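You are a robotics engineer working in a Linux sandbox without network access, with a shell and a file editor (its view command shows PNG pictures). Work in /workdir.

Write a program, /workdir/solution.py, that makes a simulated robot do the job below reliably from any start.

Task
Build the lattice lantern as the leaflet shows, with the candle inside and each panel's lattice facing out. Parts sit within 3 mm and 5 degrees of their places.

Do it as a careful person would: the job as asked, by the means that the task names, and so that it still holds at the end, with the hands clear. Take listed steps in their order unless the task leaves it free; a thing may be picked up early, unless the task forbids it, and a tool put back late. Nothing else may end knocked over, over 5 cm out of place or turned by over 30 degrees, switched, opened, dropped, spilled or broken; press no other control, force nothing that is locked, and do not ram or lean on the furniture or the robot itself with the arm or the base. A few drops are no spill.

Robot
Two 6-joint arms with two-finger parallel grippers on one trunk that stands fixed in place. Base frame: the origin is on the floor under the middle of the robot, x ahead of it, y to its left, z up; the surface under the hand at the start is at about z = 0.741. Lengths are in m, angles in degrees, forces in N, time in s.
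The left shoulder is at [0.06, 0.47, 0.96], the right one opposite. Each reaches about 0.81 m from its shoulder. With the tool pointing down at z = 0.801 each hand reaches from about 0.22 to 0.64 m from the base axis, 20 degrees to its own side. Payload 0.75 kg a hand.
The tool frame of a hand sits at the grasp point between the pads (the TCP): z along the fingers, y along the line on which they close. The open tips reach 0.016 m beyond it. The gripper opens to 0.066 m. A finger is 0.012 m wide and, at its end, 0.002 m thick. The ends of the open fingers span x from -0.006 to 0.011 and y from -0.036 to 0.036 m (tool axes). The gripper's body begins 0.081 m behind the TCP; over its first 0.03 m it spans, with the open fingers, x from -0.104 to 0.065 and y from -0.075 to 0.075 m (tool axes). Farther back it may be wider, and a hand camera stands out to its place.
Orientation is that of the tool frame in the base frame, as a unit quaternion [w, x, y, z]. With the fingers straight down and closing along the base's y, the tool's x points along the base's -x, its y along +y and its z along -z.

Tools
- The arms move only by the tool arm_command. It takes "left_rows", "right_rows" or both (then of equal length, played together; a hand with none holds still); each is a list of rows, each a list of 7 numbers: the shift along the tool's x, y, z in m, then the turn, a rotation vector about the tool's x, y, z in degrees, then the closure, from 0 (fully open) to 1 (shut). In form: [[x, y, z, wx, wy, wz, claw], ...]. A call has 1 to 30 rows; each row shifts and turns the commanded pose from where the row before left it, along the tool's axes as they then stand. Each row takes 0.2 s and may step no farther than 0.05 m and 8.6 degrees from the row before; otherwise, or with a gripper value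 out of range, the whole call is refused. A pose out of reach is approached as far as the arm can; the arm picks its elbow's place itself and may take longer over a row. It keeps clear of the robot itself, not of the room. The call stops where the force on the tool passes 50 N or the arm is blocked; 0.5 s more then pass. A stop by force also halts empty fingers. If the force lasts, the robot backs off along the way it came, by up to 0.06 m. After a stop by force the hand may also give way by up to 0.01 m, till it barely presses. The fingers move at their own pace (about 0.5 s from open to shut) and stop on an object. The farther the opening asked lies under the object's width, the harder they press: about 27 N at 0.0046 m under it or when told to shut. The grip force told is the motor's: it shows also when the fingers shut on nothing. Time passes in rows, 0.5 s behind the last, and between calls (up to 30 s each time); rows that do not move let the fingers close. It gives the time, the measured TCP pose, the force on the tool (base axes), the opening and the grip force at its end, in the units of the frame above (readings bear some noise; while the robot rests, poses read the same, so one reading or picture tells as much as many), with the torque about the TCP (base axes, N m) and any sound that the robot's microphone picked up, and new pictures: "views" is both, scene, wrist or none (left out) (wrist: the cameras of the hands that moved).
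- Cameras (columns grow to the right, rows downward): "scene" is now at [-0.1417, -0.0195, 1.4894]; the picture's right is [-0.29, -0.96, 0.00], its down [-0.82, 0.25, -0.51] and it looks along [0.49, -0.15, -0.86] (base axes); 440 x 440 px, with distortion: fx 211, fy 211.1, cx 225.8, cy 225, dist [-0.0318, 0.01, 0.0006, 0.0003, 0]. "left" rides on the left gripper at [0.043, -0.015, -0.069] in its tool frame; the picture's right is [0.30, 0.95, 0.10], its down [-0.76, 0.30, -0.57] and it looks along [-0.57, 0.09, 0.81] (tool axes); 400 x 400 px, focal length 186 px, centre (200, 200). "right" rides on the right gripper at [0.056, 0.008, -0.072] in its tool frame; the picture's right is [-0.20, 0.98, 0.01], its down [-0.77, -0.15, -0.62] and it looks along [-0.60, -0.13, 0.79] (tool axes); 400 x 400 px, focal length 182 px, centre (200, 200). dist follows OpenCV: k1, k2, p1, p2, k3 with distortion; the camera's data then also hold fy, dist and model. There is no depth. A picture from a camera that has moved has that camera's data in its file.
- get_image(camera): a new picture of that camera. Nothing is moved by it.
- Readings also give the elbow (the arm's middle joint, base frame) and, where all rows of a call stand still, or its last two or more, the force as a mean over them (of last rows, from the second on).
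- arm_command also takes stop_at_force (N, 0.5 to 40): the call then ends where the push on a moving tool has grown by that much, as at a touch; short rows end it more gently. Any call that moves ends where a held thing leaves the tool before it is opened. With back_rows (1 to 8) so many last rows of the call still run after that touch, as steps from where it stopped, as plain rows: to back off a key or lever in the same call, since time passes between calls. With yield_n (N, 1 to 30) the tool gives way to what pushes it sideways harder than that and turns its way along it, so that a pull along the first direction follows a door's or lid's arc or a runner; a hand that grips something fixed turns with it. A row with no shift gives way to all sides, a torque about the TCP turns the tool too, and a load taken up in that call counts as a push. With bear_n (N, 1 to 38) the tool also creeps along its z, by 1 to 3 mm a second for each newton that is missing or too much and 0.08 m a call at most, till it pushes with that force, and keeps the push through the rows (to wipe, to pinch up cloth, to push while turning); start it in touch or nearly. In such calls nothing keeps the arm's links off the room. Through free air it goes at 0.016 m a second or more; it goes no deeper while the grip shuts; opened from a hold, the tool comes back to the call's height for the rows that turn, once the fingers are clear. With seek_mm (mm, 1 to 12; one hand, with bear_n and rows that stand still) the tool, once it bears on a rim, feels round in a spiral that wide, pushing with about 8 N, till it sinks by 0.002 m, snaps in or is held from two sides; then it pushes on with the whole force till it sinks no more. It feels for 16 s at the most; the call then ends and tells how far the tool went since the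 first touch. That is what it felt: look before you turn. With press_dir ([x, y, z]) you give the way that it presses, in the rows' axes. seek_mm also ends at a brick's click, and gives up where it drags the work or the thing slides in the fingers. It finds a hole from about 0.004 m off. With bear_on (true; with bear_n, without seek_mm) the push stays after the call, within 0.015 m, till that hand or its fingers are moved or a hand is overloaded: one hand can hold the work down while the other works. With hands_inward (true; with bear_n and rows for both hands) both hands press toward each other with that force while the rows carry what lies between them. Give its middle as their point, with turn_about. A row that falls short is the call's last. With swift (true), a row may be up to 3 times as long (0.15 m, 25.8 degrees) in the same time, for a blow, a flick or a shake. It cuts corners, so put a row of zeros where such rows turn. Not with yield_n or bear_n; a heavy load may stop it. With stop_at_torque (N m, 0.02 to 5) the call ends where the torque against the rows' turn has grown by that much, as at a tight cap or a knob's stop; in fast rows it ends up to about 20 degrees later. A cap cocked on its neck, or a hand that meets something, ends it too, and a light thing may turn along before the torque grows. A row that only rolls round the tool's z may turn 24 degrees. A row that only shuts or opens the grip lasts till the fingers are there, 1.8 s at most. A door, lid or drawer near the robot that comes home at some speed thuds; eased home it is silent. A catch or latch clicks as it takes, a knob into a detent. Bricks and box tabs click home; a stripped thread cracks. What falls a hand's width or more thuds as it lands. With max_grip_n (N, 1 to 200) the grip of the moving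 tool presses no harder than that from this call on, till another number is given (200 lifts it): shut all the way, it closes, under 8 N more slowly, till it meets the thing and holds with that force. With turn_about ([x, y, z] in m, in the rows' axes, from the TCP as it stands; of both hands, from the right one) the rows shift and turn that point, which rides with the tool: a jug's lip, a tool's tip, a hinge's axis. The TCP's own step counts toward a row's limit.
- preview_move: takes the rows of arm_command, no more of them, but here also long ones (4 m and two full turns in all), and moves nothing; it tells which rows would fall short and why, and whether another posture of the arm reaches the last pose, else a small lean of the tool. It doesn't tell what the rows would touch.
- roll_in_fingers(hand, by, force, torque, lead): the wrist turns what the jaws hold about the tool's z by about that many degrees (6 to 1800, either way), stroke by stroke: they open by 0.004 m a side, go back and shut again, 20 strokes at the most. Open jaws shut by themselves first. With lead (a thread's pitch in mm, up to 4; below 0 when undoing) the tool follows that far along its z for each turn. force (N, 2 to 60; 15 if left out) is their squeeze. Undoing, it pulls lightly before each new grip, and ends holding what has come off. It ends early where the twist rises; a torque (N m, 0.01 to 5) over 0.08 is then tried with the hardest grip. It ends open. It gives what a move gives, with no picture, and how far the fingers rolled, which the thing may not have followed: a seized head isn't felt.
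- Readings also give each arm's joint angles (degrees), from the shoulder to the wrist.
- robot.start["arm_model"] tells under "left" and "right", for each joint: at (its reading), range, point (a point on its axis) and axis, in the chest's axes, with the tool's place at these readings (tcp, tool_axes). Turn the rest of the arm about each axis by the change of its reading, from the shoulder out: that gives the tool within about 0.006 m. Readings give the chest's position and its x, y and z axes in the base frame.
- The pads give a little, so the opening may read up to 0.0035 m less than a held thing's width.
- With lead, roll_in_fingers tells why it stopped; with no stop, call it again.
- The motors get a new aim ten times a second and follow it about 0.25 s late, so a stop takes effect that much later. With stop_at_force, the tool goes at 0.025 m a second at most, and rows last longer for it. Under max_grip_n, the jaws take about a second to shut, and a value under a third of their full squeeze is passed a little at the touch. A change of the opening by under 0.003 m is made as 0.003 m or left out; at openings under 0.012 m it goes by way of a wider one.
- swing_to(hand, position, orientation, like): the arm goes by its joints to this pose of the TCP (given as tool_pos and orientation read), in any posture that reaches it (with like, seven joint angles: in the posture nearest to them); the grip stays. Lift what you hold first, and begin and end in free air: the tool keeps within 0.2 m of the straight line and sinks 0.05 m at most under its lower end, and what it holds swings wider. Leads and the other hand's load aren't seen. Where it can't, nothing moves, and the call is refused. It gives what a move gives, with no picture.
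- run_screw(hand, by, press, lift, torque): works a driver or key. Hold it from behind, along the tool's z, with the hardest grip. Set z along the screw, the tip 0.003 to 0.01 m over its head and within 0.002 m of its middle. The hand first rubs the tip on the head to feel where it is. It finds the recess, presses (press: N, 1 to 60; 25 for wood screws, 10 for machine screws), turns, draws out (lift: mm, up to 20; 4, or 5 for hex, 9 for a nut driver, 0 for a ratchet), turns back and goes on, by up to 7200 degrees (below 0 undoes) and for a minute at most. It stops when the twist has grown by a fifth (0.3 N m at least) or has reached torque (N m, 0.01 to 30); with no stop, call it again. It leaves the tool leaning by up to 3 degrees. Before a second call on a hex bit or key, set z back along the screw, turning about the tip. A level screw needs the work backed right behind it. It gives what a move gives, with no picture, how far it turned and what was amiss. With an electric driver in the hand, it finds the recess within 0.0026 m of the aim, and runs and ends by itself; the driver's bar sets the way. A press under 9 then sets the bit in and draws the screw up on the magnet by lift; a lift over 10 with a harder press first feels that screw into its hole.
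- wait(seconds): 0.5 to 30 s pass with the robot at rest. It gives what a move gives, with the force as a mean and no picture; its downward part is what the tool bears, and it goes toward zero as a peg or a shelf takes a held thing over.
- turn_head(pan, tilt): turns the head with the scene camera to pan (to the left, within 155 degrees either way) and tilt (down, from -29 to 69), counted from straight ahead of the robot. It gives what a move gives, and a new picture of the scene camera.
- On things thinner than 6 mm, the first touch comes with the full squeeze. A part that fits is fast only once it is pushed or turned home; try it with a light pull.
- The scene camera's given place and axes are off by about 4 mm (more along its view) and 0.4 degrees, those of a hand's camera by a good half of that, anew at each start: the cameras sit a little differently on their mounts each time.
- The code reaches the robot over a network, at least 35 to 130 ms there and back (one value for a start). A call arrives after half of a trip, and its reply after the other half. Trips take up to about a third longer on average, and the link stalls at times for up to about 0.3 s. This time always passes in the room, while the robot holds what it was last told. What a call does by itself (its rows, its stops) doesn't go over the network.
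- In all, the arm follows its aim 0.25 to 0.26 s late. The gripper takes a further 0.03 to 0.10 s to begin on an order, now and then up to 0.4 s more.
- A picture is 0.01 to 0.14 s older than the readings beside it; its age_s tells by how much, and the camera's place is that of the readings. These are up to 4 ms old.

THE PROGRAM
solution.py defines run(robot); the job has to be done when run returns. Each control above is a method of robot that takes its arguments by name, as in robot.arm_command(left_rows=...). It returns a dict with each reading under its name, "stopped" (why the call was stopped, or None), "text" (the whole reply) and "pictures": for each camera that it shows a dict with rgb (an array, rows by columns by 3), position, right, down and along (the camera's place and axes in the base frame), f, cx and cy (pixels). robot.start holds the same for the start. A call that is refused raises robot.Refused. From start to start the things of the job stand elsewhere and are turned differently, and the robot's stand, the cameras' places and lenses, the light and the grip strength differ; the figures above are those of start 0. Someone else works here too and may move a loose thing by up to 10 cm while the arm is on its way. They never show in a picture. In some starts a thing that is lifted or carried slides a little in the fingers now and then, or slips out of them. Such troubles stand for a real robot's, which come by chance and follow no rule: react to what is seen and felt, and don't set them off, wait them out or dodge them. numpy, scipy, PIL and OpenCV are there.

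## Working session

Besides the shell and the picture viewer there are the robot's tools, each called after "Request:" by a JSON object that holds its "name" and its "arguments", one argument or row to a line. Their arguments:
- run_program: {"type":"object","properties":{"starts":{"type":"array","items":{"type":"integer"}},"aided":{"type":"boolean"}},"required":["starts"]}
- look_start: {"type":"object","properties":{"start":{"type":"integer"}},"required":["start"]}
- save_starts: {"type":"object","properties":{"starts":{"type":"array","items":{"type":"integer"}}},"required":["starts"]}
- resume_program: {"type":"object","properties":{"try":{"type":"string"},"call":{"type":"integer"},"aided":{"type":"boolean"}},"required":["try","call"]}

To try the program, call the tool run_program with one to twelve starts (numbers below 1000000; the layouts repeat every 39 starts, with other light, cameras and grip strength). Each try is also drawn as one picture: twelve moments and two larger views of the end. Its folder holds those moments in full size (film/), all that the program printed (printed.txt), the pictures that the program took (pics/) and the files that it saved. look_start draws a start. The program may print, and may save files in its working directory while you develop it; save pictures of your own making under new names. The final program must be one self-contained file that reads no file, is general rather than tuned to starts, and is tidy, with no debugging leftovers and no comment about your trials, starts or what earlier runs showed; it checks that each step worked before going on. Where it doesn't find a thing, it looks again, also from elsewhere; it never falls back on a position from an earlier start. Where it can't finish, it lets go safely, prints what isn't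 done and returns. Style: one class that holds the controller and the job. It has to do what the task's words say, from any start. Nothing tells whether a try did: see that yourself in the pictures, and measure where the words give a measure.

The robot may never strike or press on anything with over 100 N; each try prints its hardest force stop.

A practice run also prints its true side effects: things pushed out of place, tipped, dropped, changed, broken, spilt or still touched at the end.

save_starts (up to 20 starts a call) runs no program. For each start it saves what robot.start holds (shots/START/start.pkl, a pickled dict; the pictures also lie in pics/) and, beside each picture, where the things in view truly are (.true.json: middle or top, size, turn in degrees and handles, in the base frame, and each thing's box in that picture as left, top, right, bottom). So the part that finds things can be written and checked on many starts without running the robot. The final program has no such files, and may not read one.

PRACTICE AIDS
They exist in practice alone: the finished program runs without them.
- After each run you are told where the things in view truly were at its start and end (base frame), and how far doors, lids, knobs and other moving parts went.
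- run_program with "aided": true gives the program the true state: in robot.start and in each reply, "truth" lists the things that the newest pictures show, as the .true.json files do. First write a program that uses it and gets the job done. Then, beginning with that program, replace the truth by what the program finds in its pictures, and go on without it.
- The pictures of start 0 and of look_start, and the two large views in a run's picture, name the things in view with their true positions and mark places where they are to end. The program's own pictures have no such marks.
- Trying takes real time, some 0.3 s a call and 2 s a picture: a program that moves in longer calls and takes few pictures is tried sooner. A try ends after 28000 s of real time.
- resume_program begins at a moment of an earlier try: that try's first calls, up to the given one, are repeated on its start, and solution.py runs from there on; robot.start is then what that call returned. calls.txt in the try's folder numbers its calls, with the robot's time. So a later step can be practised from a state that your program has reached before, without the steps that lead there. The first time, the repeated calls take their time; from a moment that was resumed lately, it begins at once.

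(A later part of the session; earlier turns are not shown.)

```bash
cd /workdir; ls; ls dev runs; wc -l src/* dev/lantern.py; cat src/a_head.py
```

```text
dev
pics
runs
shots
solution.py
src
src_v1
src_v2
start0
v
dev:
006_start6.pkl
006_start6b.pkl
006_start6c.pkl
006_start8.pkl
006_start8b.pkl
006_start8c.pkl
__pycache__
b6.pkl
b8.pkl
draw.py
drive.py
dry.sh
e10.py
e3.py
e4.py
e5.py
e6.py
e7.py
e8.py
e9.py
ed.py
fake.py
guard.py
kin.py
lantern.py
o0
o1
o8
rl.py
sm.sh
sol_dev.py
t1.py
t2.py
t3.py
t4.py
t5.py
t6.py
t7.py
t8.py
t9.py
top.py
u1.py
u10.py
u11.py
u2.py
u3.py
u4.py
u5.py
u6.py
u7.py
u8.py
u9.py
util.py
vis.py
vw.py
w1.py
w2.py
w3.py
w4.py
w5.py
w6.py
w7.py
w8.py
w9.py
wrap.py
x1.py
x2.py
x3.py
x4.py
y1.py
y2.py
y3.py
y4.py
y5.py
y6.py
y7.py
y8.py
y9.py
z1.py
z2.py
z3.py

runs:
002_start1
004_start0
005_start0
005_start1
006_start3
006_start6
006_start8
007_start6
007_start8
008_start6
009_start6
010_start3
010_start33
010_start6
011_start3
012_start3
013_start3
014_start2
014_start33
014_start4
014_start6
014_start7
014_start9
015_start10
015_start11
015_start12
015_start13
015_start14
015_start15
015_start16
015_start17
015_start18
015_start19
015_start20
015_start21
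016_start10
016_start11
016_start12
016_start13
016_start14
016_start15
016_start18
016_start19
016_start21
016_start5
017_start22
017_start23
018_start18
018_start19
018_start25
018_start26
018_start28
018_start30
018_start36
018_start5
019_start5
020_start5
   465 src/a_head.py
   425 src/b_see.py
     1 src/build.sh
   392 src/c_move.py
   442 src/d_job.py
  1724 dev/lantern.py
  3449 total
"""Builds the lattice lantern with two soft arms.

The parts are found in the scene picture and then tracked by their edges in the hands' pictures.
One Kalman filter holds the parts' poses, their scale, the table's height and the calibration of
both arms, so every picture also tells where the fingers truly are. Each part is picked, passed to
the other hand where the reach asks for it, measured in the fingers, fitted and checked.
"""
import itertools
from types import SimpleNamespace as Record

import cv2
import numpy as np
from scipy.optimize import linear_sum_assignment
from scipy.spatial import cKDTree
from scipy.spatial.transform import Rotation

MM, DEG = 0.001, np.pi / 180
X, Y, Z = range(3)


# ---------------------------------------------------------------------------- poses

def shift(x=0.0, y=0.0, z=0.0):
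    """Pose, or array of poses, that only shifts."""
    offset = np.stack(np.broadcast_arrays(x, y, z), -1)
    pose = np.tile(np.eye(4), offset.shape[:-1] + (1, 1))
    pose[..., :3, 3] = offset
    return pose


def turn(axis, angle):
    """Pose, or array of poses, that only turns about one axis."""
    pose = shift(np.zeros(np.shape(angle)))
    i, j = (axis + 1) % 3, (axis + 2) % 3
    pose[..., i, i] = pose[..., j, j] = np.cos(angle)
    pose[..., j, i] = np.sin(angle)
    pose[..., i, j] = -np.sin(angle)
    return pose


def twist(step):
    """Pose from six numbers: a shift and a rotation vector."""
    pose = shift(step[..., 0], step[..., 1], step[..., 2])
    pose[..., :3, :3] = Rotation.from_rotvec(step[..., 3:6]).as_matrix()
    return pose


def grown(step):
    """Pose from a twist and, as a seventh number, a share by which the thing grows."""
    pose = twist(step)
    pose[..., :3, :3] *= 1 + step[..., 6, None, None]
    return pose


def inverse(pose):
    return np.linalg.inv(pose)


def between(start, end):
    """Shift and rotation vector that lead from one pose to another, in the first one's axes."""
    step = inverse(start) @ end
    return np.concatenate([step[..., :3, 3], Rotation.from_matrix(step[..., :3, :3]).as_rotvec()], -1)


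def apply(pose, points):
    return points @ np.swapaxes(pose[..., :3, :3], -1, -2) + pose[..., None, :3, 3]


def adjoint(pose):
    """Matrix that takes a small twist from a pose's own axes to the outer ones."""
    matrix = np.kron(np.eye(2), pose[:3, :3])
    matrix[:3, 3:] = np.cross(pose[:3, 3], pose[:3, :3].T).T
    return matrix


def length(vectors):
    return np.linalg.norm(vectors, axis=-1)


def combinations(*values):
    """All combinations of the given values, as one flat array for each."""
    return [grid.ravel() for grid in np.meshgrid(*values, indexing="ij")]


def spread(millimetres, degrees):
    """Standard deviations of a twist."""
    return np.r_[np.broadcast_to(millimetres, 3) * MM, np.broadcast_to(degrees, 3) * DEG]


def nearest(pose, poses):
    return length(between(pose, poses) / spread(1, 1)).argmin()


def thinned(items, most):
    return items[::len(items) // most + 1]


# ---------------------------------------------------------------------------- boxes

def box(width, depth, bottom, top, x=0.0, y=0.0):
    """Lowest and highest corner of a box that is given in millimetres."""
    return np.array([[x - width / 2, y - depth / 2, bottom], [x + width / 2, y + depth / 2, top]]) * MM


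def box_points(bounds, pitch):
    """Points on the faces of a box, its corners among them."""
    lines = [np.linspace(low, high, int((high - low) / pitch) + 2) for low, high in bounds.T]
    points = np.column_stack(combinations(*lines))
    return points[((points == bounds[0]) | (points == bounds[1])).any(1)]


def box_distance(points, bounds):
    """Distance of points from a box, below zero inside it."""
    outside = np.maximum(bounds[0] - points, points - bounds[1])
    return length(np.maximum(outside, 0)) + np.minimum(outside.max(-1), 0)


def gaps(centres, radii, obstacles, enough=0.04):
    """Least distance of each set of balls from the obstacles, which are pairs of a pose and a box."""
    flat, flat_radii = centres.reshape(-1, 3), np.broadcast_to(radii, centres.shape[:-1]).ravel()
    least = np.full(len(flat), enough)
    for pose, bounds in obstacles:
        corners = apply(pose, box_points(bounds, 9))
        low, high = corners.min(0) - enough - radii.max(), corners.max(0) + enough + radii.max()
        near = np.flatnonzero((flat[:, Z] < high[Z]) & (flat[:, Y] > low[Y]) & (flat[:, Y] < high[Y]))
        distance = box_distance(apply(inverse(pose), flat[near]), bounds) - flat_radii[near]
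        least[near] = np.minimum(least[near], distance)
    return least.reshape(centres.shape[:-1]).min(-1)


def hidden(points, eyes, pose, boxes):
    """Tells for each point whether the boxes at this pose block its line of sight."""
    def blocked(starts, rays, bounds):
        near = (bounds[:, 0] + 0.1 * MM - starts[:, None]) / rays[:, None]
        far = (bounds[:, 1] - 0.1 * MM - starts[:, None]) / rays[:, None]
        return (np.minimum(near, far).max(-1).clip(0) < np.maximum(near, far).min(-1).clip(None, 1)).any(1)

    starts = apply(inverse(pose), points)
    rays = (eyes - points) @ pose[:3, :3] + 1e-12
    hit = blocked(starts, rays, np.array([[boxes[:, 0].min(0), boxes[:, 1].max(0)]]))
    if hit.any():
        hit[hit] = blocked(starts[hit], rays[hit], boxes)
    return hit


# ---------------------------------------------------------------------------- the robot

SIDE = {"left": 1, "right": -1}
AXES = (Z, Y, Y, X, Y, X)
UPPER_ARM, ELBOW_OFFSET, FOREARM, HAND = 0.3, 0.05955, 0.3, 0.1998
LOWEST = np.array([-170, -98, 23, -168, 14, -171]) * DEG
HIGHEST = np.array([170, 67, 170, 168, 122, 171]) * DEG
SAG = np.array([0, -1.4, -0.45, 0, -0.05, 0]) * DEG           # command less reading, mid-way
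ARM_ERRORS = np.r_[spread(4, (0.5, 0.5, 0)), np.array([1, 1, 1, 2.5, 2, 2]) * DEG,
                   spread((1.5, 1.5, 4), 0.45)]                # of an arm's shoulder, joints and camera
FRICTION = np.array([0.11, 1.14, 0.33, 0.11, 0.13, 0.13]) * DEG  # half a joint's dead band
DOWN = np.diag([-1.0, 1, -1, 1])
PINCH = shift(2.5 * MM, 0, 12 * MM)                            # where the fingertips close, from the TCP
FULL_OPENING = 0.066
TRUNK = box(470, 1300, 0, 900, x=-75)
FINGER = np.array([[-81, -20, 25, 7, 28], [-58, -24, 24, 7, 28], [-45, -28, 31, 6, 28],
                   [-30, -22, 22, 4.5, 24], [16, -3, 8.5, 0, 2]]) * MM  # z, then the spans of x and y
HAND_BOXES = [box(50, 154, -97, -72), box(60, 70, -220, -97, x=-12), box(80, 60, -140, -95, x=-80),
              box(42, 54, -92, -68, x=46)]                     # the last one is the hand's camera


def links(joints):
    """Frames of the six joints and of the tool, from the shoulder."""
    offsets = (shift(), shift(), shift(ELBOW_OFFSET, 0, UPPER_ARM) @ turn(Y, -90 * DEG),
               shift(), shift(FOREARM), shift())
    frames = [shift()]
    for index, offset in enumerate(offsets):
        frames.append(frames[-1] @ offset @ turn(AXES[index], joints[..., index]))
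    return frames[1:] + [frames[-1] @ shift(HAND) @ turn(Y, 90 * DEG)]


def solve_links(tool):
    """Joint angles, elbow up, for tool poses from the shoulder; too far a pose stretches the arm."""
    wrist = tool[..., :3, 3] - HAND * tool[..., :3, 2]
    upper, bend = np.hypot(UPPER_ARM, ELBOW_OFFSET), np.arctan2(ELBOW_OFFSET, UPPER_ARM)
    span = length(wrist)
    at_shoulder = np.arccos(np.clip((upper ** 2 + span ** 2 - FOREARM ** 2) / (2 * upper * span), -1, 1))
    elbow = np.arccos(np.clip((span ** 2 - upper ** 2 - FOREARM ** 2) / (2 * upper * FOREARM), -1, 1)) + bend
    pan = np.arctan2(wrist[..., Y], wrist[..., X])
    lift = np.arctan2(length(wrist[..., :2]), wrist[..., Z]) - at_shoulder - bend
    rest = turn(Y, 90 * DEG - lift - elbow) @ turn(Z, -pan) @ tool @ turn(Y, -90 * DEG)
    return np.stack([pan, lift, elbow, np.arctan2(rest[..., 1, 0], -rest[..., 2, 0]),
                     np.arccos(np.clip(rest[..., 0, 0], -1, 1)),
                     np.arctan2(rest[..., 0, 1], rest[..., 0, 2])], -1)


def joint_twists(frames):
    return np.column_stack([adjoint(frame)[:, 3 + axis] for frame, axis in zip(frames, AXES)])


def strain(joints):
    """Cost of a posture: it grows toward the joints' limits and is infinite past them."""
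    room = np.minimum(joints - LOWEST, HIGHEST - joints)
    ease = np.array([10, 10, 35, 15, 15, 10]) * DEG
    return np.where((room > 0).all(-1), 2 * ((1 - room / ease).clip(0) ** 2).sum(-1), np.inf)


def finger_span(z):
    """A finger's least and greatest x, and its least and greatest distance from its pad, at this z."""
    return [np.interp(z, FINGER[:, 0], column) for column in FINGER.T[1:]]


def hand_boxes(opening):
    """The hand as boxes that can block a view."""
    z = np.array([-72, -58, -45, -32, -21, -11, -3, 4, 10, 16]) * MM
    x0, x1, y0, y1 = finger_span(z)
    slices = np.moveaxis([[x0, opening / 2 + y0, z], [x1, opening / 2 + y1, z]], -1, 0)
    finger = np.stack([np.minimum(slices[1:, 0], slices[:-1, 0]) - 1.5 * MM,
                       np.maximum(slices[1:, 1], slices[:-1, 1]) + 1.5 * MM], 1)
    return np.concatenate([finger, np.sort(finger * [1, -1, 1], 1), HAND_BOXES])


def hand_balls(opening, pitch=0.022):
    """The hand, with the space between its fingers, as balls that must keep clear of things: centres and radii."""
    fingers = []
    for z in np.arange(0.016, -0.065, -0.75 * pitch):
        x0, x1, _, y1 = finger_span(z)
        outline = box_points(np.array([[x0, -opening / 2 - y1], [x1, opening / 2 + y1]]), pitch)
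        fingers.extend(np.insert(outline, Z, z, axis=1))
    body = np.vstack([box_points(bounds + [[0.011], [-0.011]], 0.04) for bounds in HAND_BOXES])
    return np.vstack([fingers, body]), np.r_[np.zeros(len(fingers)), np.full(len(body), 0.02)]


# ---------------------------------------------------------------------------- the parts

def carve(solids, cuts=(), rings=()):
    """Shape of boxes less cuts, with round edges added.

    Its edges are rows, 2 mm apart, of: place, direction, the normals of both faces, edge number.
    """
    solids, cuts, unit = np.array(solids), np.reshape(cuts, (-1, 2, 3)), np.eye(3)
    grid = [np.unique(np.concatenate([solids, cuts])[:, :, axis].round(6)) for axis in range(3)]
    cells = np.stack(np.meshgrid(*[(line[1:] + line[:-1]) / 2 for line in grid], indexing="ij"), -1)
    full = np.zeros(cells.shape[:3], bool)
    for index, bounds in enumerate([*solids, *cuts]):
        full[box_distance(cells, bounds) < 0] = index < len(solids)
    edges = []
    for a, b, c in ((X, Y, Z), (Y, Z, X), (Z, X, Y)):
        padded = np.pad(full.transpose(a, b, c), ((0, 0), (1, 1), (1, 1)))
        for j, k, u, v in itertools.product(range(len(grid[b])), range(len(grid[c])), (0, 1), (0, 1)):
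            convex = (padded[:, j:j + 2, k:k + 2].sum((1, 2)) == 1) & padded[:, j + u, k + v]
            for low, high in grid[a][np.flatnonzero(np.diff(np.r_[0, convex, 0]))].reshape(-1, 2):
                edges.append([np.r_[unit[a] * along + unit[b] * grid[b][j] + unit[c] * grid[c][k],
                                    unit[a], unit[b] * (1 - 2 * u), unit[c] * (1 - 2 * v)]
                              for along in np.arange(low + 1.5 * MM, high - MM, 2 * MM)])
    boxes, left = [], full.copy()
    for low in np.argwhere(full):
        if left[tuple(low)]:
            high = low + 1
            for axis in (Z, Y, X):
                for end in range(high[axis] + 1, full.shape[axis] + 1):
                    if full[tuple(map(slice, low, np.where(unit[axis], end, high)))].all():
                        high[axis] = end
            left[tuple(map(slice, low, high))] = False
            boxes.append([[line[i] for line, i in zip(grid, corner)] for corner in (low, high)])
    return shape(edges + list(rings), boxes, solids)


def ring(radius, height, outward, upward):
    """A level round edge, as four arcs."""
    arcs = np.linspace(0, 2 * np.pi, 60, endpoint=False).reshape(4, -1)
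    return [[np.r_[radius * MM * c, radius * MM * s, height * MM, -s, c, 0, outward * c, outward * s, 0, 0, 0, upward]
             for c, s in zip(np.cos(arc), np.sin(arc))] for arc in arcs]


def shape(edges, boxes, hulls):
    """A shape has edges to track, boxes that block the view and hulls to keep clear of."""
    rows = [np.r_[row, number] for number, edge in enumerate(edges) for row in edge]
    return Record(edges=np.array(rows), boxes=np.array(boxes), hulls=np.array(hulls))


PITCH = 52                                                     # from the lantern's middle to its posts, mm
QUARTERS = turn(Z, np.arange(4) * 90 * DEG)
CORNERS = ((-1, -1), (1, -1), (1, 1), (-1, 1))
RACK_SLOTS = (-84, -28, 28, 84)
POST = [box(20, 20, 12, 122), box(10, 10, 0, 134)]
GROOVES = [box(5, 7, 12, 122, x=7.5), box(7, 5, 12, 122, y=7.5),
           box(5, 7, 12, 122, x=-7.5), box(7, 5, 12, 122, y=-7.5)]
SHAPES = {
    "base": carve([box(148, 148, 0, 22)], [box(10.6, 10.6, 9, 22, PITCH * x, PITCH * y) for x, y in CORNERS],
                  ring(20.4, 22, -1, 1)),
    "holder": carve([box(120, 120, 0, 28)]),
    "rack": carve([box(110, 220, 0, 28)], [box(110, 6.8, 10, 28, y=y) for y in RACK_SLOTS]),
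    "candle": shape(ring(19, 20, 1, 1) + ring(19, 0, 1, -1),
                    [box(34, 16, 0, 20), box(26, 26, 0, 20), box(16, 34, 0, 20), box(7, 7, 20, 38)],
                    [box(36, 36, 0, 20), box(8, 8, 20, 38)]),
    "post": carve(POST, GROOVES[:2]),
    "unseen post": carve(POST),
    "panel": carve([box(93, 6, 0, 109)]),
    "rail": carve([box(156, 20, 0, 14)],
                  [box(10.6, 10.6, 0, 14, x=PITCH), box(10.6, 10.6, 0, 14, x=-PITCH), box(12.8, 20, 9, 14)]),
    "handle": carve([box(168, 12, 0, 22)], [box(20.8, 12, 0, 5, x=PITCH), box(20.8, 12, 0, 5, x=-PITCH)]),
}
# Faces that differ: their distance from the middle, the half-width of their dark zone, the place of
# their light border (all mm), and the axes they lie on. The model has the dark ones on the plus side.
FACES = {"post": (10, 1.5, 6.75, (X, Y)), "panel": (3, 25, 42.5, (Y,))}
MISSES = 2                                                     # pictures without a part after which it is sought
CONVINCING = 0.22                                              # least edge score of a part that is really there
# How much redder and how much brighter than the table each kind looks, as logarithms.
COLOURS = {"base": (0.63, -0.1), "holder": (0.42, 0.1), "rack": (0.36, 0.2), "candle": (0.23, 0.75),
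           "post": (0.6, -0.7), "panel": (0.3, 0.2), "rail": (0.6, -0.1), "handle": (0.42, -0.8)}

# How each kind is taken: the width between the fingers and how much wider they open; in how many turns
# about its upright axis; the heights over its seat at which it can catch, grouped by the strokes that pass
# them; and where the fingertips may end (x, y, z, and a cost). All lengths are in millimetres.
HANDLING = {
    "base": Record(width=53.6, spare=16, turns=2, ledges=[[0]], spots=[(0, -47.2, 18, 0)]),
    "rack": Record(width=22.6, spare=4, turns=2, ledges=[[0]], spots=[(x, -98.7, 23.5, 0) for x in (0, -30, 30)]),
    "candle": Record(width=37.5, spare=16, turns=24, ledges=[[5]], spots=[(0, 0, 8, 0)]),
    "post": Record(width=20, spare=16, turns=4, ledges=[[12]], spots=[(0, 0, 103, 0), (0, 0, 65, 1), (0, 0, 30, 2)]),
    "panel": Record(width=6, spare=16, turns=2, ledges=[[121], [110]],
                    spots=[(x, 0, 96, (x / 25) ** 2) for x in (0, -16, 16, -33, 33)]),
    "rail": Record(width=20, spare=16, turns=2, ledges=[[12]],
                   spots=[(x, 0, 3, (x / 35) ** 2) for x in (-14, 14, -35, 35, -66, 66)]),
    "handle": Record(width=12, spare=16, turns=2, ledges=[[10, 5]],
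                     spots=[(x, 0, 8, (x / 35) ** 2) for x in (0, -15, 15, -30, 30, -72, 72)]),
}
ORDER = ("candle", "post", "panel", "rail", "handle")          # as on the leaflet
RESTS = {"post": [turn(Y, 90 * DEG)], "panel": [turn(X, 90 * DEG)],
         "rail": turn(X, np.arange(4) * 90 * DEG), "handle": turn(X, np.arange(4) * 90 * DEG)}
LIKENESSES = {"base": QUARTERS, "holder": QUARTERS, "rack": QUARTERS[::2]}  # turns that leave a stand alike


def grasps(kind, scale):
    """Tool poses, in the part's axes, at which it can be pinched, and what speaks against each."""
    way = HANDLING[kind]
    index, yaws, tilts = combinations(np.arange(len(way.spots)), np.arange(way.turns) * 2 * np.pi / way.turns,
                                      np.arange(-72, 73, 12) * DEG)
    spots = np.array(way.spots)[index]
    x, y, z = spots[:, :3].T * scale * MM
    z = z + (4 * np.cos(tilts) + 5.75 * abs(np.sin(tilts))) * MM
    tools = shift(x, y, z) @ turn(Z, yaws) @ turn(Y, tilts) @ DOWN @ inverse(PINCH)
    costs = spots[:, 3] + (tilts / (36 * DEG)) ** 2
    if kind in LIKENESSES:
        tools, costs = np.vstack(LIKENESSES[kind][:, None] @ tools), np.tile(costs, len(LIKENESSES[kind]))
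    corners = apply(inverse(tools), box_points(SHAPES[kind].hulls[-1] * scale, 0.02))
    fits = gaps(corners, np.zeros(1), [(shift(), bounds) for bounds in HAND_BOXES]) > 0.01
    return tools, np.where(fits, costs, np.inf)


def skewed(tools, angle, opening):
    """Tool poses that lean out of the plane of their grasps, raised so that no fingertip gets lower."""
    leaning = tools @ PINCH @ turn(X, angle) @ inverse(PINCH)
    return shift(z=abs(leaning[..., Z, Y]) * opening / 2) @ leaning


# ---------------------------------------------------------------------------- pictures

def develop(shot):
    """A picture without lens distortion, with its colours and a map of its edges' directions."""
    rgb, focal, centre = shot["rgb"].astype(np.float32), shot["f"], np.array([shot["cx"], shot["cy"]]) - 0.5
    if "dist" in shot:
        lens = np.array([[focal, 0, centre[0]], [0, shot["fy"], centre[1]], [0, 0, 1]])
        focal, centre = 2 * focal, 2 * centre
        plain = np.array([[focal, 0, centre[0]], [0, focal, centre[1]], [0, 0, 1]])
        size = (2 * rgb.shape[1], 2 * rgb.shape[0])
        maps = cv2.initUndistortRectifyMap(lens, np.array(shot["dist"]), None, plain, size, cv2.CV_32FC1)
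        rgb = cv2.remap(rgb, *maps, cv2.INTER_CUBIC).clip(0)
    red, green, blue = np.moveaxis(np.log(cv2.GaussianBlur(rgb, (0, 0), 0.8) + 8), -1, 0)
    colour = np.dstack([red - green, (red + green + blue) / 3, green - blue])
    weighted = colour * np.float32([1, 0.6, 0.7])
    across, down = cv2.Sobel(weighted, -1, 1, 0), cv2.Sobel(weighted, -1, 0, 1)
    xx, yy, xy = (across ** 2).sum(-1), (down ** 2).sum(-1), (across * down).sum(-1)
    peak = cv2.dilate(xx + yy, np.ones((3, 3)))
    edges = cv2.GaussianBlur(np.dstack([yy - xx, -2 * xy]) / (peak + 0.05)[..., None], (0, 0), 0.7)
    return Record(rgb=rgb, focal=focal, centre=centre, colour=colour, edges=edges)


def camera_pose(shot):
    pose = shift(*shot["position"])
    pose[:3, :3] = Rotation.from_matrix(np.column_stack([shot["right"], shot["down"], shot["along"]])).as_matrix()
    return pose


def project(picture, points):
    return points[..., :2] / points[..., 2:].clip(0.005) * picture.focal + picture.centre


def lookup(image, pixels, method=cv2.INTER_LINEAR):
    """Values of an image at a two-dimensional array of pixels."""
    return cv2.remap(image, pixels.astype(np.float32), None, method)


def in_frame(picture, pixels):
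    return ((pixels > 6) & (pixels < np.array(picture.rgb.shape[1::-1]) - 7)).all(-1)


def trace(picture, poses, edges):
    """Pixels of edge points at poses in the camera's frame, and a millimetre along each edge."""
    pixels = project(picture, apply(poses, edges[:, :3]))
    return pixels, project(picture, apply(poses, edges[:, :3] + edges[:, 3:6] * MM)) - pixels + 1e-9


def balanced(edges, most=130):
    """A choice of edge points in which long edges don't drown the short ones."""
    numbers = edges[:, 12].astype(int)
    shares = np.bincount(numbers)[numbers] ** -0.5
    shares = (shares * min(2, most / shares.sum())).clip(0, 1)
    return edges[np.diff(np.floor(np.cumsum(shares)), prepend=0) > 0]


def edge_match(picture, poses, edges):
    """How well the picture's edges follow the given ones at each pose, from -1 to 1."""
    pixels, along = trace(picture, poses, edges)
    found, u, v = lookup(picture.edges, pixels), along[..., 0], along[..., 1]
    return ((found[..., 0] * (u * u - v * v) + found[..., 1] * 2 * u * v) / (u * u + v * v)).mean(-1)


def edge_peaks(picture, pixels, normals):
    """Offsets along the normals, and strengths, of the picture's edges near the pixels."""
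    steps = np.arange(-4, 4.1, 0.5)
    lines = pixels[:, None] + steps[:, None] * normals[:, None]
    aside = normals[:, None, ::-1] * [1, -1]
    profile = sum(lookup(picture.rgb, lines + side * aside, cv2.INTER_CUBIC) for side in (-1, 0, 1)) / 3
    slope = profile[:, 2:] - profile[:, :-2]
    power = np.sqrt(slope.mean(-1) ** 2 + 6 * slope.var(-1))
    before, here, after = power[:, :-2], power[:, 1:-1], power[:, 2:]
    offsets = steps[2:-2] + (0.25 * (before - after) / np.minimum(before - 2 * here + after, -1e-6)).clip(-1, 1)
    return offsets, np.where((here > before) & (here >= after) & (here > 4), here / (here + 12), 0)


# ---------------------------------------------------------------------------- the table

CELL = 0.005
GRID_X, GRID_Y = np.arange(0.15, 0.85, CELL), np.arange(-0.7, 0.7, CELL)
GRID = (len(GRID_X), len(GRID_Y))
STAND_OFF = 0.045                                              # how far the open hand waits behind a grasp
LIFT = 0.035                                                   # how far a picked part is raised
HOVER = 0.018                                                  # how far a part waits over its seat's mouth
ENTERED = 0.0015                                               # how far under a ledge a part has surely passed it
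SLIDE = 0.012                                                  # how far a panel may slide home by itself
FINE = 0.008                                                   # spacing of the fingers' points in tight places
SKEWS = np.array([0, -10, 10, -20, 20]) * DEG                  # a loose part turns into fingers that are this far off
HANDY_PLACE = np.array([0.34, -0.04])                          # where both arms work at ease
WORTH_SLIDING = 4                                              # least saving for which a stand is moved
CLEARING = 2                                                   # cost of taking a part out of the way
PASSING = 5                                                    # cost of handing a part over
MEETINGS = np.vstack([shift(*place) @ turn(Z, np.arange(12) * 30 * DEG)
                      for place in ((0.27, 0, 0.91), (0.33, 0.08, 0.91), (0.33, -0.08, 0.91))])
ON_TABLE = spread((1, 1, 0), (0, 0, 0.6))                      # the ways in which a thing on the table can move
PLAY = {"rack": spread((1.5, 0.4, 0.3), (1.2, 0.2, 0.4)), "holder": spread((0.7, 0.7, 0.3), (0.3, 0.3, 11)),
        "base": spread((1.5, 1.5, 4), 1.5)}                    # how loosely a part sits in each of these
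SEATED = spread((0.3, 0.3, 0.2), (0.15, 0.15, 0.8))            # how near its seat a fitted part is
PATIENCE = 12                                                  # troubles after which the job is given up


def hulls_of(mask, least):
    """Convex hulls of a mask's patches that have at least so many cells."""
    filled = np.zeros(mask.shape, np.uint8)
    mask = cv2.morphologyEx(mask.astype(np.uint8), cv2.MORPH_OPEN, np.ones((3, 3)))
    for contour in cv2.findContours(mask, cv2.RETR_EXTERNAL, cv2.CHAIN_APPROX_SIMPLE)[0]:
        if cv2.contourArea(contour) >= least:
            cv2.fillConvexPoly(filled, cv2.convexHull(contour), 1)
    return filled


def distance_from(mask):
    """Distance of each cell from a mask, below zero inside it."""
    outside, inside = (cv2.distanceTransform(cells, cv2.DIST_L2, 5).clip(0, 200) for cells in (1 - mask, mask))
    return (outside - inside) * CELL
```

```bash
cd /workdir; cat src/b_see.py
```

```text
class LanternBuilder:
    """Controls both arms and builds the lantern."""

    def __init__(self, robot):
        self.robot = robot
        self.random = np.random.default_rng(0)
        self.table, self.scale = 0.741, 1.0
        self.covariance = np.diag([0.008, 0.05]) ** 2
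        self.parts = []
        self.arms = [self.new_arm(name) for name in SIDE]
        self.head = Record(name="scene", mount=camera_pose(robot.start["pictures"]["scene"]))
        self.stands = self.list_parts()
        self.base = self.stands[0]
        self.room, self.shared, self.surveyed, self.slides = None, {}, False, 0
        self.read(robot.start)

    # ------------------------------------------------------------------------ the estimate

    def new_states(self, deviations):
        """Adds unknowns to the filter and returns their indices."""
        first = len(self.covariance)
        self.covariance = np.pad(self.covariance, (0, len(deviations)))
        states = np.arange(first, len(self.covariance))
        self.doubt(states, deviations)
        return states

    def doubt(self, states, deviations, afresh=False):
        """Adds uncertainty to some unknowns, or sets it afresh."""
        if afresh:
            self.covariance[states] = 0
            self.covariance[:, states] = 0
        self.covariance[states, states] += deviations ** 2

    def new_arm(self, name):
        start, shoulder, states = self.robot.start, shift(0.06, 0.47 * SIDE[name], 0.96), self.new_states(ARM_ERRORS)
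        return Record(
            name=name, shoulder=shoulder, joints=None, aim=None, slack=np.zeros(6), closure=0.0,
            opening=FULL_OPENING, part=None, states=states,
            stand=shoulder, stand_states=states[:6], offsets=np.zeros(6), offset_states=states[6:12],
            mount=inverse(self.told_tool(name, start)) @ camera_pose(start["pictures"][name]), mount_states=states[12:],
            jitter=np.zeros(6), jitter_states=self.new_states(np.zeros(6)))

    def new_part(self, kind, parent=None, local=None, deviations=np.zeros(6)):
        """A part's local pose counts from the hand that holds it, its parent, or else the table."""
        name = f"{kind} {len(self.all_of(kind)) + 1}"
        part = Record(name=name, kind=kind, parent=parent, arm=None, local=local, home=local, seat=None,
                      fitted=False, fallen=False, states=self.new_states(deviations), sightings=0, misses=0,
                      facing=np.zeros(2), last_seen=None, decoys=[], watched_from=[])
        self.parts.append(part)
        return part

    def list_parts(self):
        """Enters all that the job needs, and gives the things on which others stand."""
        base, rack, holder = (self.new_part(kind) for kind in ("base", "rack", "holder"))
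        for slot in RACK_SLOTS:
            self.new_part("panel", rack, shift(0, slot * MM, 10 * MM), PLAY["rack"])
        for x, y in CORNERS:
            self.new_part("post", holder, shift(35 * x * MM, 35 * y * MM, 16 * MM), PLAY["holder"])
        for kind in ("candle", "rail", "rail", "handle"):
            self.new_part(kind)
        return base, rack, holder

    def all_of(self, kind):
        return [part for part in self.parts if part.kind == kind]

    def family(self, part):
        return [part] + [child for child in self.parts if child.parent is part]

    def located(self):
        return [part for part in self.parts if (part.parent or part).local is not None]

    def other(self, arm):
        return self.arms[arm is self.arms[0]]

    def tool(self, arm, joints=None):
        """True pose of the tool at the present joint readings, or at the given ones."""
        return arm.stand @ links((arm.joints if joints is None else joints) + arm.offsets)[-1]

    def solve(self, arm, tools):
        """Joint readings at which the tool truly has these poses."""
        return solve_links(inverse(arm.stand) @ tools) - arm.offsets

    def eye(self, camera):
        if camera is self.head:
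            return camera.mount
        return self.tool(camera) @ camera.mount @ twist(camera.jitter)

    def pose(self, part):
        if part.arm:
            return self.tool(part.arm) @ part.local
        return (self.pose(part.parent) if part.parent else shift(z=self.table)) @ part.local

    def is_read(self, part):
        """Tells whether it is known which way the part's grooves or lattice face."""
        return part.kind not in FACES or all(part.facing[axis] >= 1 for axis in FACES[part.kind][3])

    def shape(self, part):
        return SHAPES["unseen post" if part.kind == "post" and not part.sightings else part.kind]

    def hulls(self, part):
        return SHAPES[part.kind].hulls * self.scale

    def middle(self, part):
        return apply(self.pose(part), self.hulls(part)[0]).mean(0)

    def tool_motion(self, arm):
        """How the tool moves in the room with each unknown."""
        motion = np.zeros((6, len(self.covariance)))
        motion[:, arm.stand_states] = adjoint(arm.stand)
        motion[:, arm.offset_states] = joint_twists(arm.stand @ links(arm.joints + arm.offsets))
        return motion

    def part_motion(self, part):
        """How a part moves in the room with each unknown."""
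        pose = self.pose(part)
        if part.arm:
            motion = self.tool_motion(part.arm)
        elif part.parent:
            motion = self.part_motion(part.parent)
            motion[:3, 1] += (pose - self.pose(part.parent))[:3, 3]
        else:
            motion = np.zeros((6, len(self.covariance)))
            motion[Z, 0] = 1
        motion[:, part.states] = adjoint(pose)
        return motion

    def seen_motion(self, part, arm):
        """How a part moves and grows before a hand's camera with each unknown, in the part's axes."""
        motion = self.tool_motion(arm)
        motion[:, arm.mount_states] = motion[:, arm.jitter_states] = adjoint(self.eye(arm))
        motion = adjoint(inverse(self.pose(part))) @ (self.part_motion(part) - motion)
        return np.vstack([motion, np.arange(len(self.covariance)) == 1])

    def correct(self, change):
        """Applies a step of the filter to all that it estimates."""
        self.table += change[0]
        self.scale *= 1 + change[1]
        for arm in self.arms:
            arm.stand = arm.stand @ twist(change[arm.stand_states])
            arm.offsets = arm.offsets + change[arm.offset_states]
            arm.mount = arm.mount @ twist(change[arm.mount_states])
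            arm.jitter = arm.jitter + change[arm.jitter_states]
        for part in self.parts:
            if part.local is not None:
                part.local = part.local @ twist(change[part.states])
            if part.parent:
                part.local[:3, 3] *= 1 + change[1]

    # ------------------------------------------------------------------------ tracking

    def screens(self):
        """Poses and boxes of the parts, which can block a view."""
        return [(self.pose(part), self.shape(part).boxes * self.scale) for part in self.located()]

    def picture(self, camera, shot):
        """A developed picture that knows from where it was taken and where the hands were."""
        picture = develop(shot)
        if camera is self.head:
            camera.mount = camera_pose(shot)
        picture.camera, picture.eye = camera, self.eye(camera)
        picture.hands = [(self.tool(arm), hand_boxes(arm.opening)[:-1 if arm is camera else None])
                         for arm in self.arms]
        return picture

    def in_view(self, picture, points):
        """Tells which points of the room the picture shows."""
        eye = picture.eye
        shown = in_frame(picture, project(picture, apply(inverse(eye), points)))
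        for pose, boxes in picture.hands + self.screens():
            if shown.any():
                shown[shown] = ~hidden(points[shown], eye[:3, 3], pose, boxes)
        return shown

    def edges_of(self, part, frame):
        """A part's edges at their true size, with its pose in the wanted axes given as frame."""
        edges = self.shape(part).edges.copy()
        edges[:, :12] = (edges[:, :12].reshape(-1, 3) @ frame[:3, :3].T).reshape(-1, 12)
        edges[:, :3] = edges[:, :3] * self.scale + frame[:3, 3]
        edges[:, 12] += 100 * self.parts.index(part)
        return edges

    def sight(self, picture, members):
        """The picture, the first member's pose before its camera, and the members' edge points that show."""
        pose = self.pose(members[0])
        edges = np.vstack([self.edges_of(member, inverse(pose) @ self.pose(member)) for member in members])
        view = inverse(picture.eye) @ pose
        sight = inverse(view)[:3, 3] - edges[:, :3]
        pixels, along = trace(picture, view, edges)
        facing = np.maximum((sight * edges[:, 6:9]).sum(1), (sight * edges[:, 9:12]).sum(1)) > 0
        spaced = np.diff(np.cumsum(length(along).clip(0, 1.5)) // 1.5, prepend=0) > 0
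        edges = edges[facing & spaced & (length(along) > 0.15) & in_frame(picture, pixels)]
        return picture, view, edges[self.in_view(picture, apply(pose, edges[:, :3]))]

    def align(self, sights, prior):
        """Searches the prior's range for the twist and growth that lay a part's edges on the pictures'.

        Each sight is a picture, the part's pose before its camera, and the edges that show in it.
        Gives the step and its score.
        """
        values, vectors = np.linalg.eigh(prior)
        basis = (vectors * np.sqrt(values.clip(0))).T
        sights = [(picture, view, balanced(edges)) for picture, view, edges in sights]
        reach = max(length(length(trace(picture, view @ grown(basis), edges)[0]
                                  - trace(picture, view, edges)[0]).mean(1)) for picture, view, edges in sights)
        best, count = np.zeros((1, 7)), int(np.clip(60 * reach ** 2, 150, 5000))
        for width in 1.3 * 0.65 ** np.arange(2 + int(3.5 * np.log(reach + 1))):
            draws = np.vstack([best, np.resize(best, (count, 7)) + self.random.normal(0, width, (count, 7))])
            poses = grown(draws @ basis)
            scores = np.average([edge_match(picture, view @ poses, edges) for picture, view, edges in sights], 0,
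                                [len(edges) for _, _, edges in sights]) - 0.002 * (draws ** 2).sum(1)
            best, count = draws[np.argsort(-scores)[:count // 30]], max(150, count * 2 // 3)
        return best[0] @ basis, scores.max()

    def fit_edges(self, picture, view, edges, prior, step):
        """Refines a twist on the picture's edges; gives its information and the share of edges found."""
        view = view @ grown(step)
        pixels, along = trace(picture, view, edges)
        normals = along[:, ::-1] * [-1, 1] / length(along)[:, None]
        offsets, strengths = edge_peaks(picture, pixels, normals)
        points, numbers = apply(view, edges[:, :3]), edges[:, 12].astype(int)
        slope = np.c_[normals, -(normals * points[:, :2]).sum(1) / points[:, 2]] * picture.focal / points[:, 2:]
        slope = slope @ view[:3, :3]
        jacobian = np.c_[slope, np.cross(edges[:, :3], slope), (slope * edges[:, :3]).sum(1)]
        offsets = offsets + (jacobian @ step)[:, None]
        first, second = cKDTree(pixels).query_pairs(3.0, output_type="ndarray").T
        twins = (numbers[first] != numbers[second]) & (abs((normals[first] * normals[second]).sum(1)) > 0.9)
        bias = np.full(len(edges), 0.15)
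        bias[np.r_[first[twins], second[twins]]] = 0.6
        variance = 0.3 ** 2 + np.bincount(numbers)[numbers] * bias ** 2
        rows = np.arange(len(edges))
        for width in (1.6, 1.3, 1.0, 0.8, 0.7, 0.7):
            errors = offsets - (jacobian @ step)[:, None]
            votes = strengths * np.exp(-0.5 * (errors / width) ** 2)
            nearest = votes.argmax(1)
            weighted = jacobian.T * votes[rows, nearest] / variance
            information, pull = weighted @ jacobian, weighted @ offsets[rows, nearest]
            force = np.linalg.solve(np.eye(7) + information @ prior, pull)
            step = prior @ force
        return Record(information=information, pull=pull, surprise=force @ step,
                      support=np.average((votes[rows, nearest] / 0.4).clip(0, 1), weights=1 / bias))

    def track(self, picture, part):
        """Measures a part, with all that is fitted to it, in a hand's newest picture, and updates the estimate.

        Where a thing on the table doesn't match, the estimate is loosened so that the next picture can mend it.
        """
        family = self.family(part)
        _, view, edges = sight = self.sight(picture, [part] + [child for child in family[1:] if child.fitted])
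        if len(edges) < 15:
            return
        motion = self.seen_motion(part, picture.camera)
        prior = motion @ self.covariance @ motion.T
        step = np.zeros(7)
        if np.sqrt(np.trace(prior[:3, :3])) * picture.focal > length(view[:3, 3]):
            step, _ = self.align([self.sight(picture, family) if family[1:] else sight], prior)
            edges = edges[in_frame(picture, trace(picture, view @ twist(step), edges)[0])]
        fit = self.fit_edges(picture, view, edges, prior, step) if len(edges) >= 15 else None
        resting = not (part.parent or part.arm)
        if not fit or fit.support < (0.8 if resting else 0.58) or fit.surprise > 30:
            part.misses += len(edges) > 25
            if resting and len(edges) > 25:
                self.doubt(part.states, np.sqrt(np.diag(self.on_table(part, 4, 3))))
                self.doubt(picture.camera.states, 0.1 * ARM_ERRORS * (part in self.stands))
            return
        gain = self.covariance @ motion.T @ np.linalg.inv(np.eye(7) + fit.information @ prior)
        self.covariance -= gain @ fit.information @ motion @ self.covariance
        self.covariance = (self.covariance + self.covariance.T) / 2
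        self.correct(gain @ fit.pull)
        picture.eye = self.eye(picture.camera)
        part.sightings, part.misses, part.last_seen = part.sightings + 1, 0, self.middle(part)[:2]

    def read_faces(self, picture, part):
        """Weighs which faces are dark in the middle (groove, lattice), and turns the model to suit."""
        depth, inner, border, axes = FACES[part.kind]
        heights, across = combinations(np.linspace(0.3, 0.82, 10) * self.hulls(part).max(),
                                       np.r_[-border, np.linspace(-inner, inner, 5), border] * self.scale * MM)
        patch = np.column_stack([np.full(len(across), (depth + 0.3) * self.scale * MM), across, heights])
        for axis, side in itertools.product(axes, (1, -1)):
            view = inverse(picture.eye) @ self.pose(part) @ QUARTERS[axis + 1 - side]
            toward = inverse(view)[:3, 3] - patch.mean(0)
            pixels = project(picture, apply(view, patch)).reshape(10, 7, 2)
            rows = self.in_view(picture, apply(picture.eye @ view, patch)).reshape(10, 7).all(1)
            rows &= length(pixels[:, 0] - pixels[:, -1]) > 8
            if rows.sum() >= 3 and toward[X] > max(0.4 * abs(toward[Y]), 0.2 * length(toward)):
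                light = lookup(picture.colour[..., 1], pixels)[rows]
                darker = np.median(light[:, [0, -1]].min(1) - light[:, 1:-1].mean(1))
                part.facing[axis] += side * np.clip((darker - 0.2) * 4, -0.7, 0.7)
        x, y = part.facing < 0
        quarters = 2 * y if part.kind == "panel" else [[0, 3], [1, 2]][int(x)][int(y)]
        part.facing = np.roll(abs(part.facing), quarters)
        self.reframe(part, QUARTERS[quarters])

    def reframe(self, part, change):
        """Moves a part's own axes, and its uncertainty with them."""
        part.local = part.local @ change
        self.covariance[part.states] = adjoint(inverse(change)) @ self.covariance[part.states]
        self.covariance[:, part.states] = self.covariance[:, part.states] @ adjoint(inverse(change)).T

    def refit(self, part, pictures, prior, turns=QUARTERS[:1]):
        """Seeks a part's pose anew in several pictures at once, near each of some turns; gives the score."""
        prior, start, best, found = np.pad(prior, (0, 1)), part.local, 0, part.local
        members = [member for member in self.family(part) if member is part or member.fitted or len(turns) > 1]
        part.sightings += 1
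        for guess in turns:
            part.local = start @ guess
            sights = [sight for sight in (self.sight(picture, members) for picture in pictures) if len(sight[2]) > 8]
            if sights:
                step, score = self.align(sights, prior)
                if score > best:
                    best, found = score, part.local @ twist(step)
        part.local = found if best > CONVINCING else start
        self.doubt(part.states, np.minimum(np.sqrt(np.diag(prior)[:6]), spread(0.8, 1)), afresh=True)
        return best

    def observe(self, arm, shot, leave=()):
        """Updates the estimate from a picture of this hand's camera, leaving some parts out."""
        arm.jitter = np.zeros(6)
        self.doubt(arm.jitter_states, spread(0.2, 0.05), afresh=True)
        self.doubt(arm.stand_states, spread(0.07, 0))
        picture = self.picture(arm, shot)
        roots = [part for part in self.located() if not part.parent]
        for root in sorted(roots, key=lambda part: (part not in self.stands, -len(self.sight(picture, [part])[2]))):
            for part in self.family(root):
                if part not in leave and (part.sightings or part in self.stands or root.kind == "rack"):
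                    self.track(picture, part)
        return picture

    # ------------------------------------------------------------------------ searching

    def table_map(self, picture, image, height=0.0):
        """An image's values over the grid of the table top."""
        points = np.dstack([*np.meshgrid(GRID_X, GRID_Y, indexing="ij"), np.full(GRID, self.table + height)])
        return lookup(image, project(picture, apply(inverse(picture.eye), points)))

    def segment(self, picture):
        """Colours against the table's, how much each pixel looks like the table, and where known parts show."""
        shown = self.table_map(picture, picture.colour)[20:80, 50:-60].reshape(-1, 3)
        shown = shown[shown[:, 1] > 4]
        if len(shown) < 100:
            shown = picture.colour.reshape(-1, 3)
        colour = picture.colour - np.median(shown[shown[:, 0] <= np.percentile(shown[:, 0], 40)], 0)
        bare = np.exp(-0.5 * (colour[..., 0] ** 2 + colour[..., 2] ** 2) / 0.12 ** 2)
        sure = bare ** 8 * (abs(colour[..., 1]) < 0.7)
        colour[..., 1] -= cv2.blur(sure * colour[..., 1], (101, 101)) / (cv2.blur(sure, (101, 101)) + 0.01)
        bare *= np.clip(2.5 - colour[..., 1] / 0.2, 0, 1)
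        known, view = np.zeros(bare.shape, np.uint8), inverse(picture.eye)
        for part in self.located():
            for bounds in self.hulls(part):
                corners = project(picture, apply(view @ self.pose(part), box_points(bounds, 1)))
                cv2.fillConvexPoly(known, cv2.convexHull(corners.round().astype(np.int32)), 1)
        return colour, bare, cv2.dilate(known, np.ones((5, 5))).astype(np.float32)

    def detect(self, picture, part, rest=np.eye(4)):
        """Searches a picture for a lost part, with all it carries, that rests on the table in this way.

        Gives the best score, and the local pose and the growth that belong to it.
        """
        colour, bare, known = self.segment(picture)
        ground, family = np.maximum(bare, 0.7 * known), self.family(part)
        unlike = np.min([length((colour[..., :2] - np.float32(COLOURS[kind])) / np.float32([0.16, 0.5]))
                         for kind in {member.kind for member in family}], 0)
        likeness = np.exp(-0.5 * unlike ** 2) * (1 - bare) * (1 - known)
        frames = [member.local if member.parent else np.eye(4) for member in family]
        edges = np.vstack([self.edges_of(member, rest @ frame) for member, frame in zip(family, frames)])
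        core = thinned(edges[:, :3] - 3 * MM * (edges[:, 6:9] + edges[:, 9:12]), 70)
        upper = thinned(edges[np.minimum(edges[:, 8], edges[:, 11]) > -0.5], 110)
        corners = apply(rest, box_points(self.hulls(part)[0], 1))
        rim = box_points(np.array([corners.min(0) - 0.017, corners.max(0) + 0.017]), 0.025)
        rim = rim[rim[:, Z] == np.unique(rim[:, Z])[1]]
        view = inverse(picture.eye) @ shift(z=self.table)

        def colour_match(places):
            away = 0 if part.last_seen is None else length(places[:, :2, 3] - part.last_seen) / 0.3
            return (lookup(likeness, project(picture, apply(view @ places, core))).mean(1) / (1 + away ** 4)
                    * lookup(ground, project(picture, apply(view @ places, rim))).mean(1))

        likely = cv2.blur(self.table_map(picture, likeness, corners[:, Z].mean()), (3, 3))
        for x, y in part.decoys:
            likely[np.hypot(GRID_X[:, None] - x, GRID_Y - y) < 0.035] = 0
        spots = np.argwhere(likely[:120:2, ::2] > 0.15) * 2
        best = (0, None, 0)
        if not len(spots):
            return best
        index, yaws = combinations(np.arange(len(spots)), np.arange(0, 360 if family[5:] else 180, 7.5) * DEG)
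        places = shift(GRID_X[spots[index, 0]], GRID_Y[spots[index, 1]]) @ turn(Z, yaws)
        scores = np.hstack([colour_match(chunk) for chunk in np.array_split(places, len(places) // 4000 + 1)])
        places = places[np.argsort(-scores)[:2500]]
        scores = colour_match(places) * (0.3 + edge_match(picture, view @ places, upper))
        prior = np.diag([*spread((7, 7, 0), (0, 0, 5)) ** 2, self.covariance[1, 1]])
        prior[:6, :6] = adjoint(inverse(rest)) @ prior[:6, :6] @ adjoint(inverse(rest)).T
        for _ in range(8):
            place = places[scores.argmax()]
            scores[length(between(place, places) / spread(16, 12)) < 1] = -1
            part.local = place @ rest
            sight = self.sight(picture, family)
            part.local = None
            if len(sight[2]) > 12:
                step, score = self.align([sight], prior)
                score *= colour_match(place @ rest @ grown(step[None]) @ inverse(rest))[0]
                if score > best[0]:
                    best = (score, place @ rest @ twist(step), step[6])
        return best

    # ------------------------------------------------------------------------ readings

    @staticmethod
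    def told_tool(name, reply):
        pose = shift(*reply[f"{name}_tool_pos"])
        pose[:3, :3] = Rotation.from_quat(np.roll(reply[f"{name}_orientation"], -1)).as_matrix()
        return pose

    def read(self, reply):
        """Takes over a reply's readings; the tool's pose sharpens the rounded joint angles."""
        for arm in self.arms:
            mirror = -SIDE[arm.name]
            joints = np.delete(reply[f"{arm.name}_joint angles"], 2) * [mirror, 1, 1, mirror, 1, mirror] * DEG
            frames = arm.shoulder @ links(joints)
            weights = np.array([8, 8, 8, 1, 1, 1])
            jacobian = weights[:, None] * joint_twists(inverse(frames[-1]) @ frames)
            error = weights * between(frames[-1], self.told_tool(arm.name, reply))
            arm.joints = joints + np.linalg.solve(jacobian.T @ jacobian + np.eye(6), jacobian.T @ error)
            arm.opening = reply[f"{arm.name}_width"]
```

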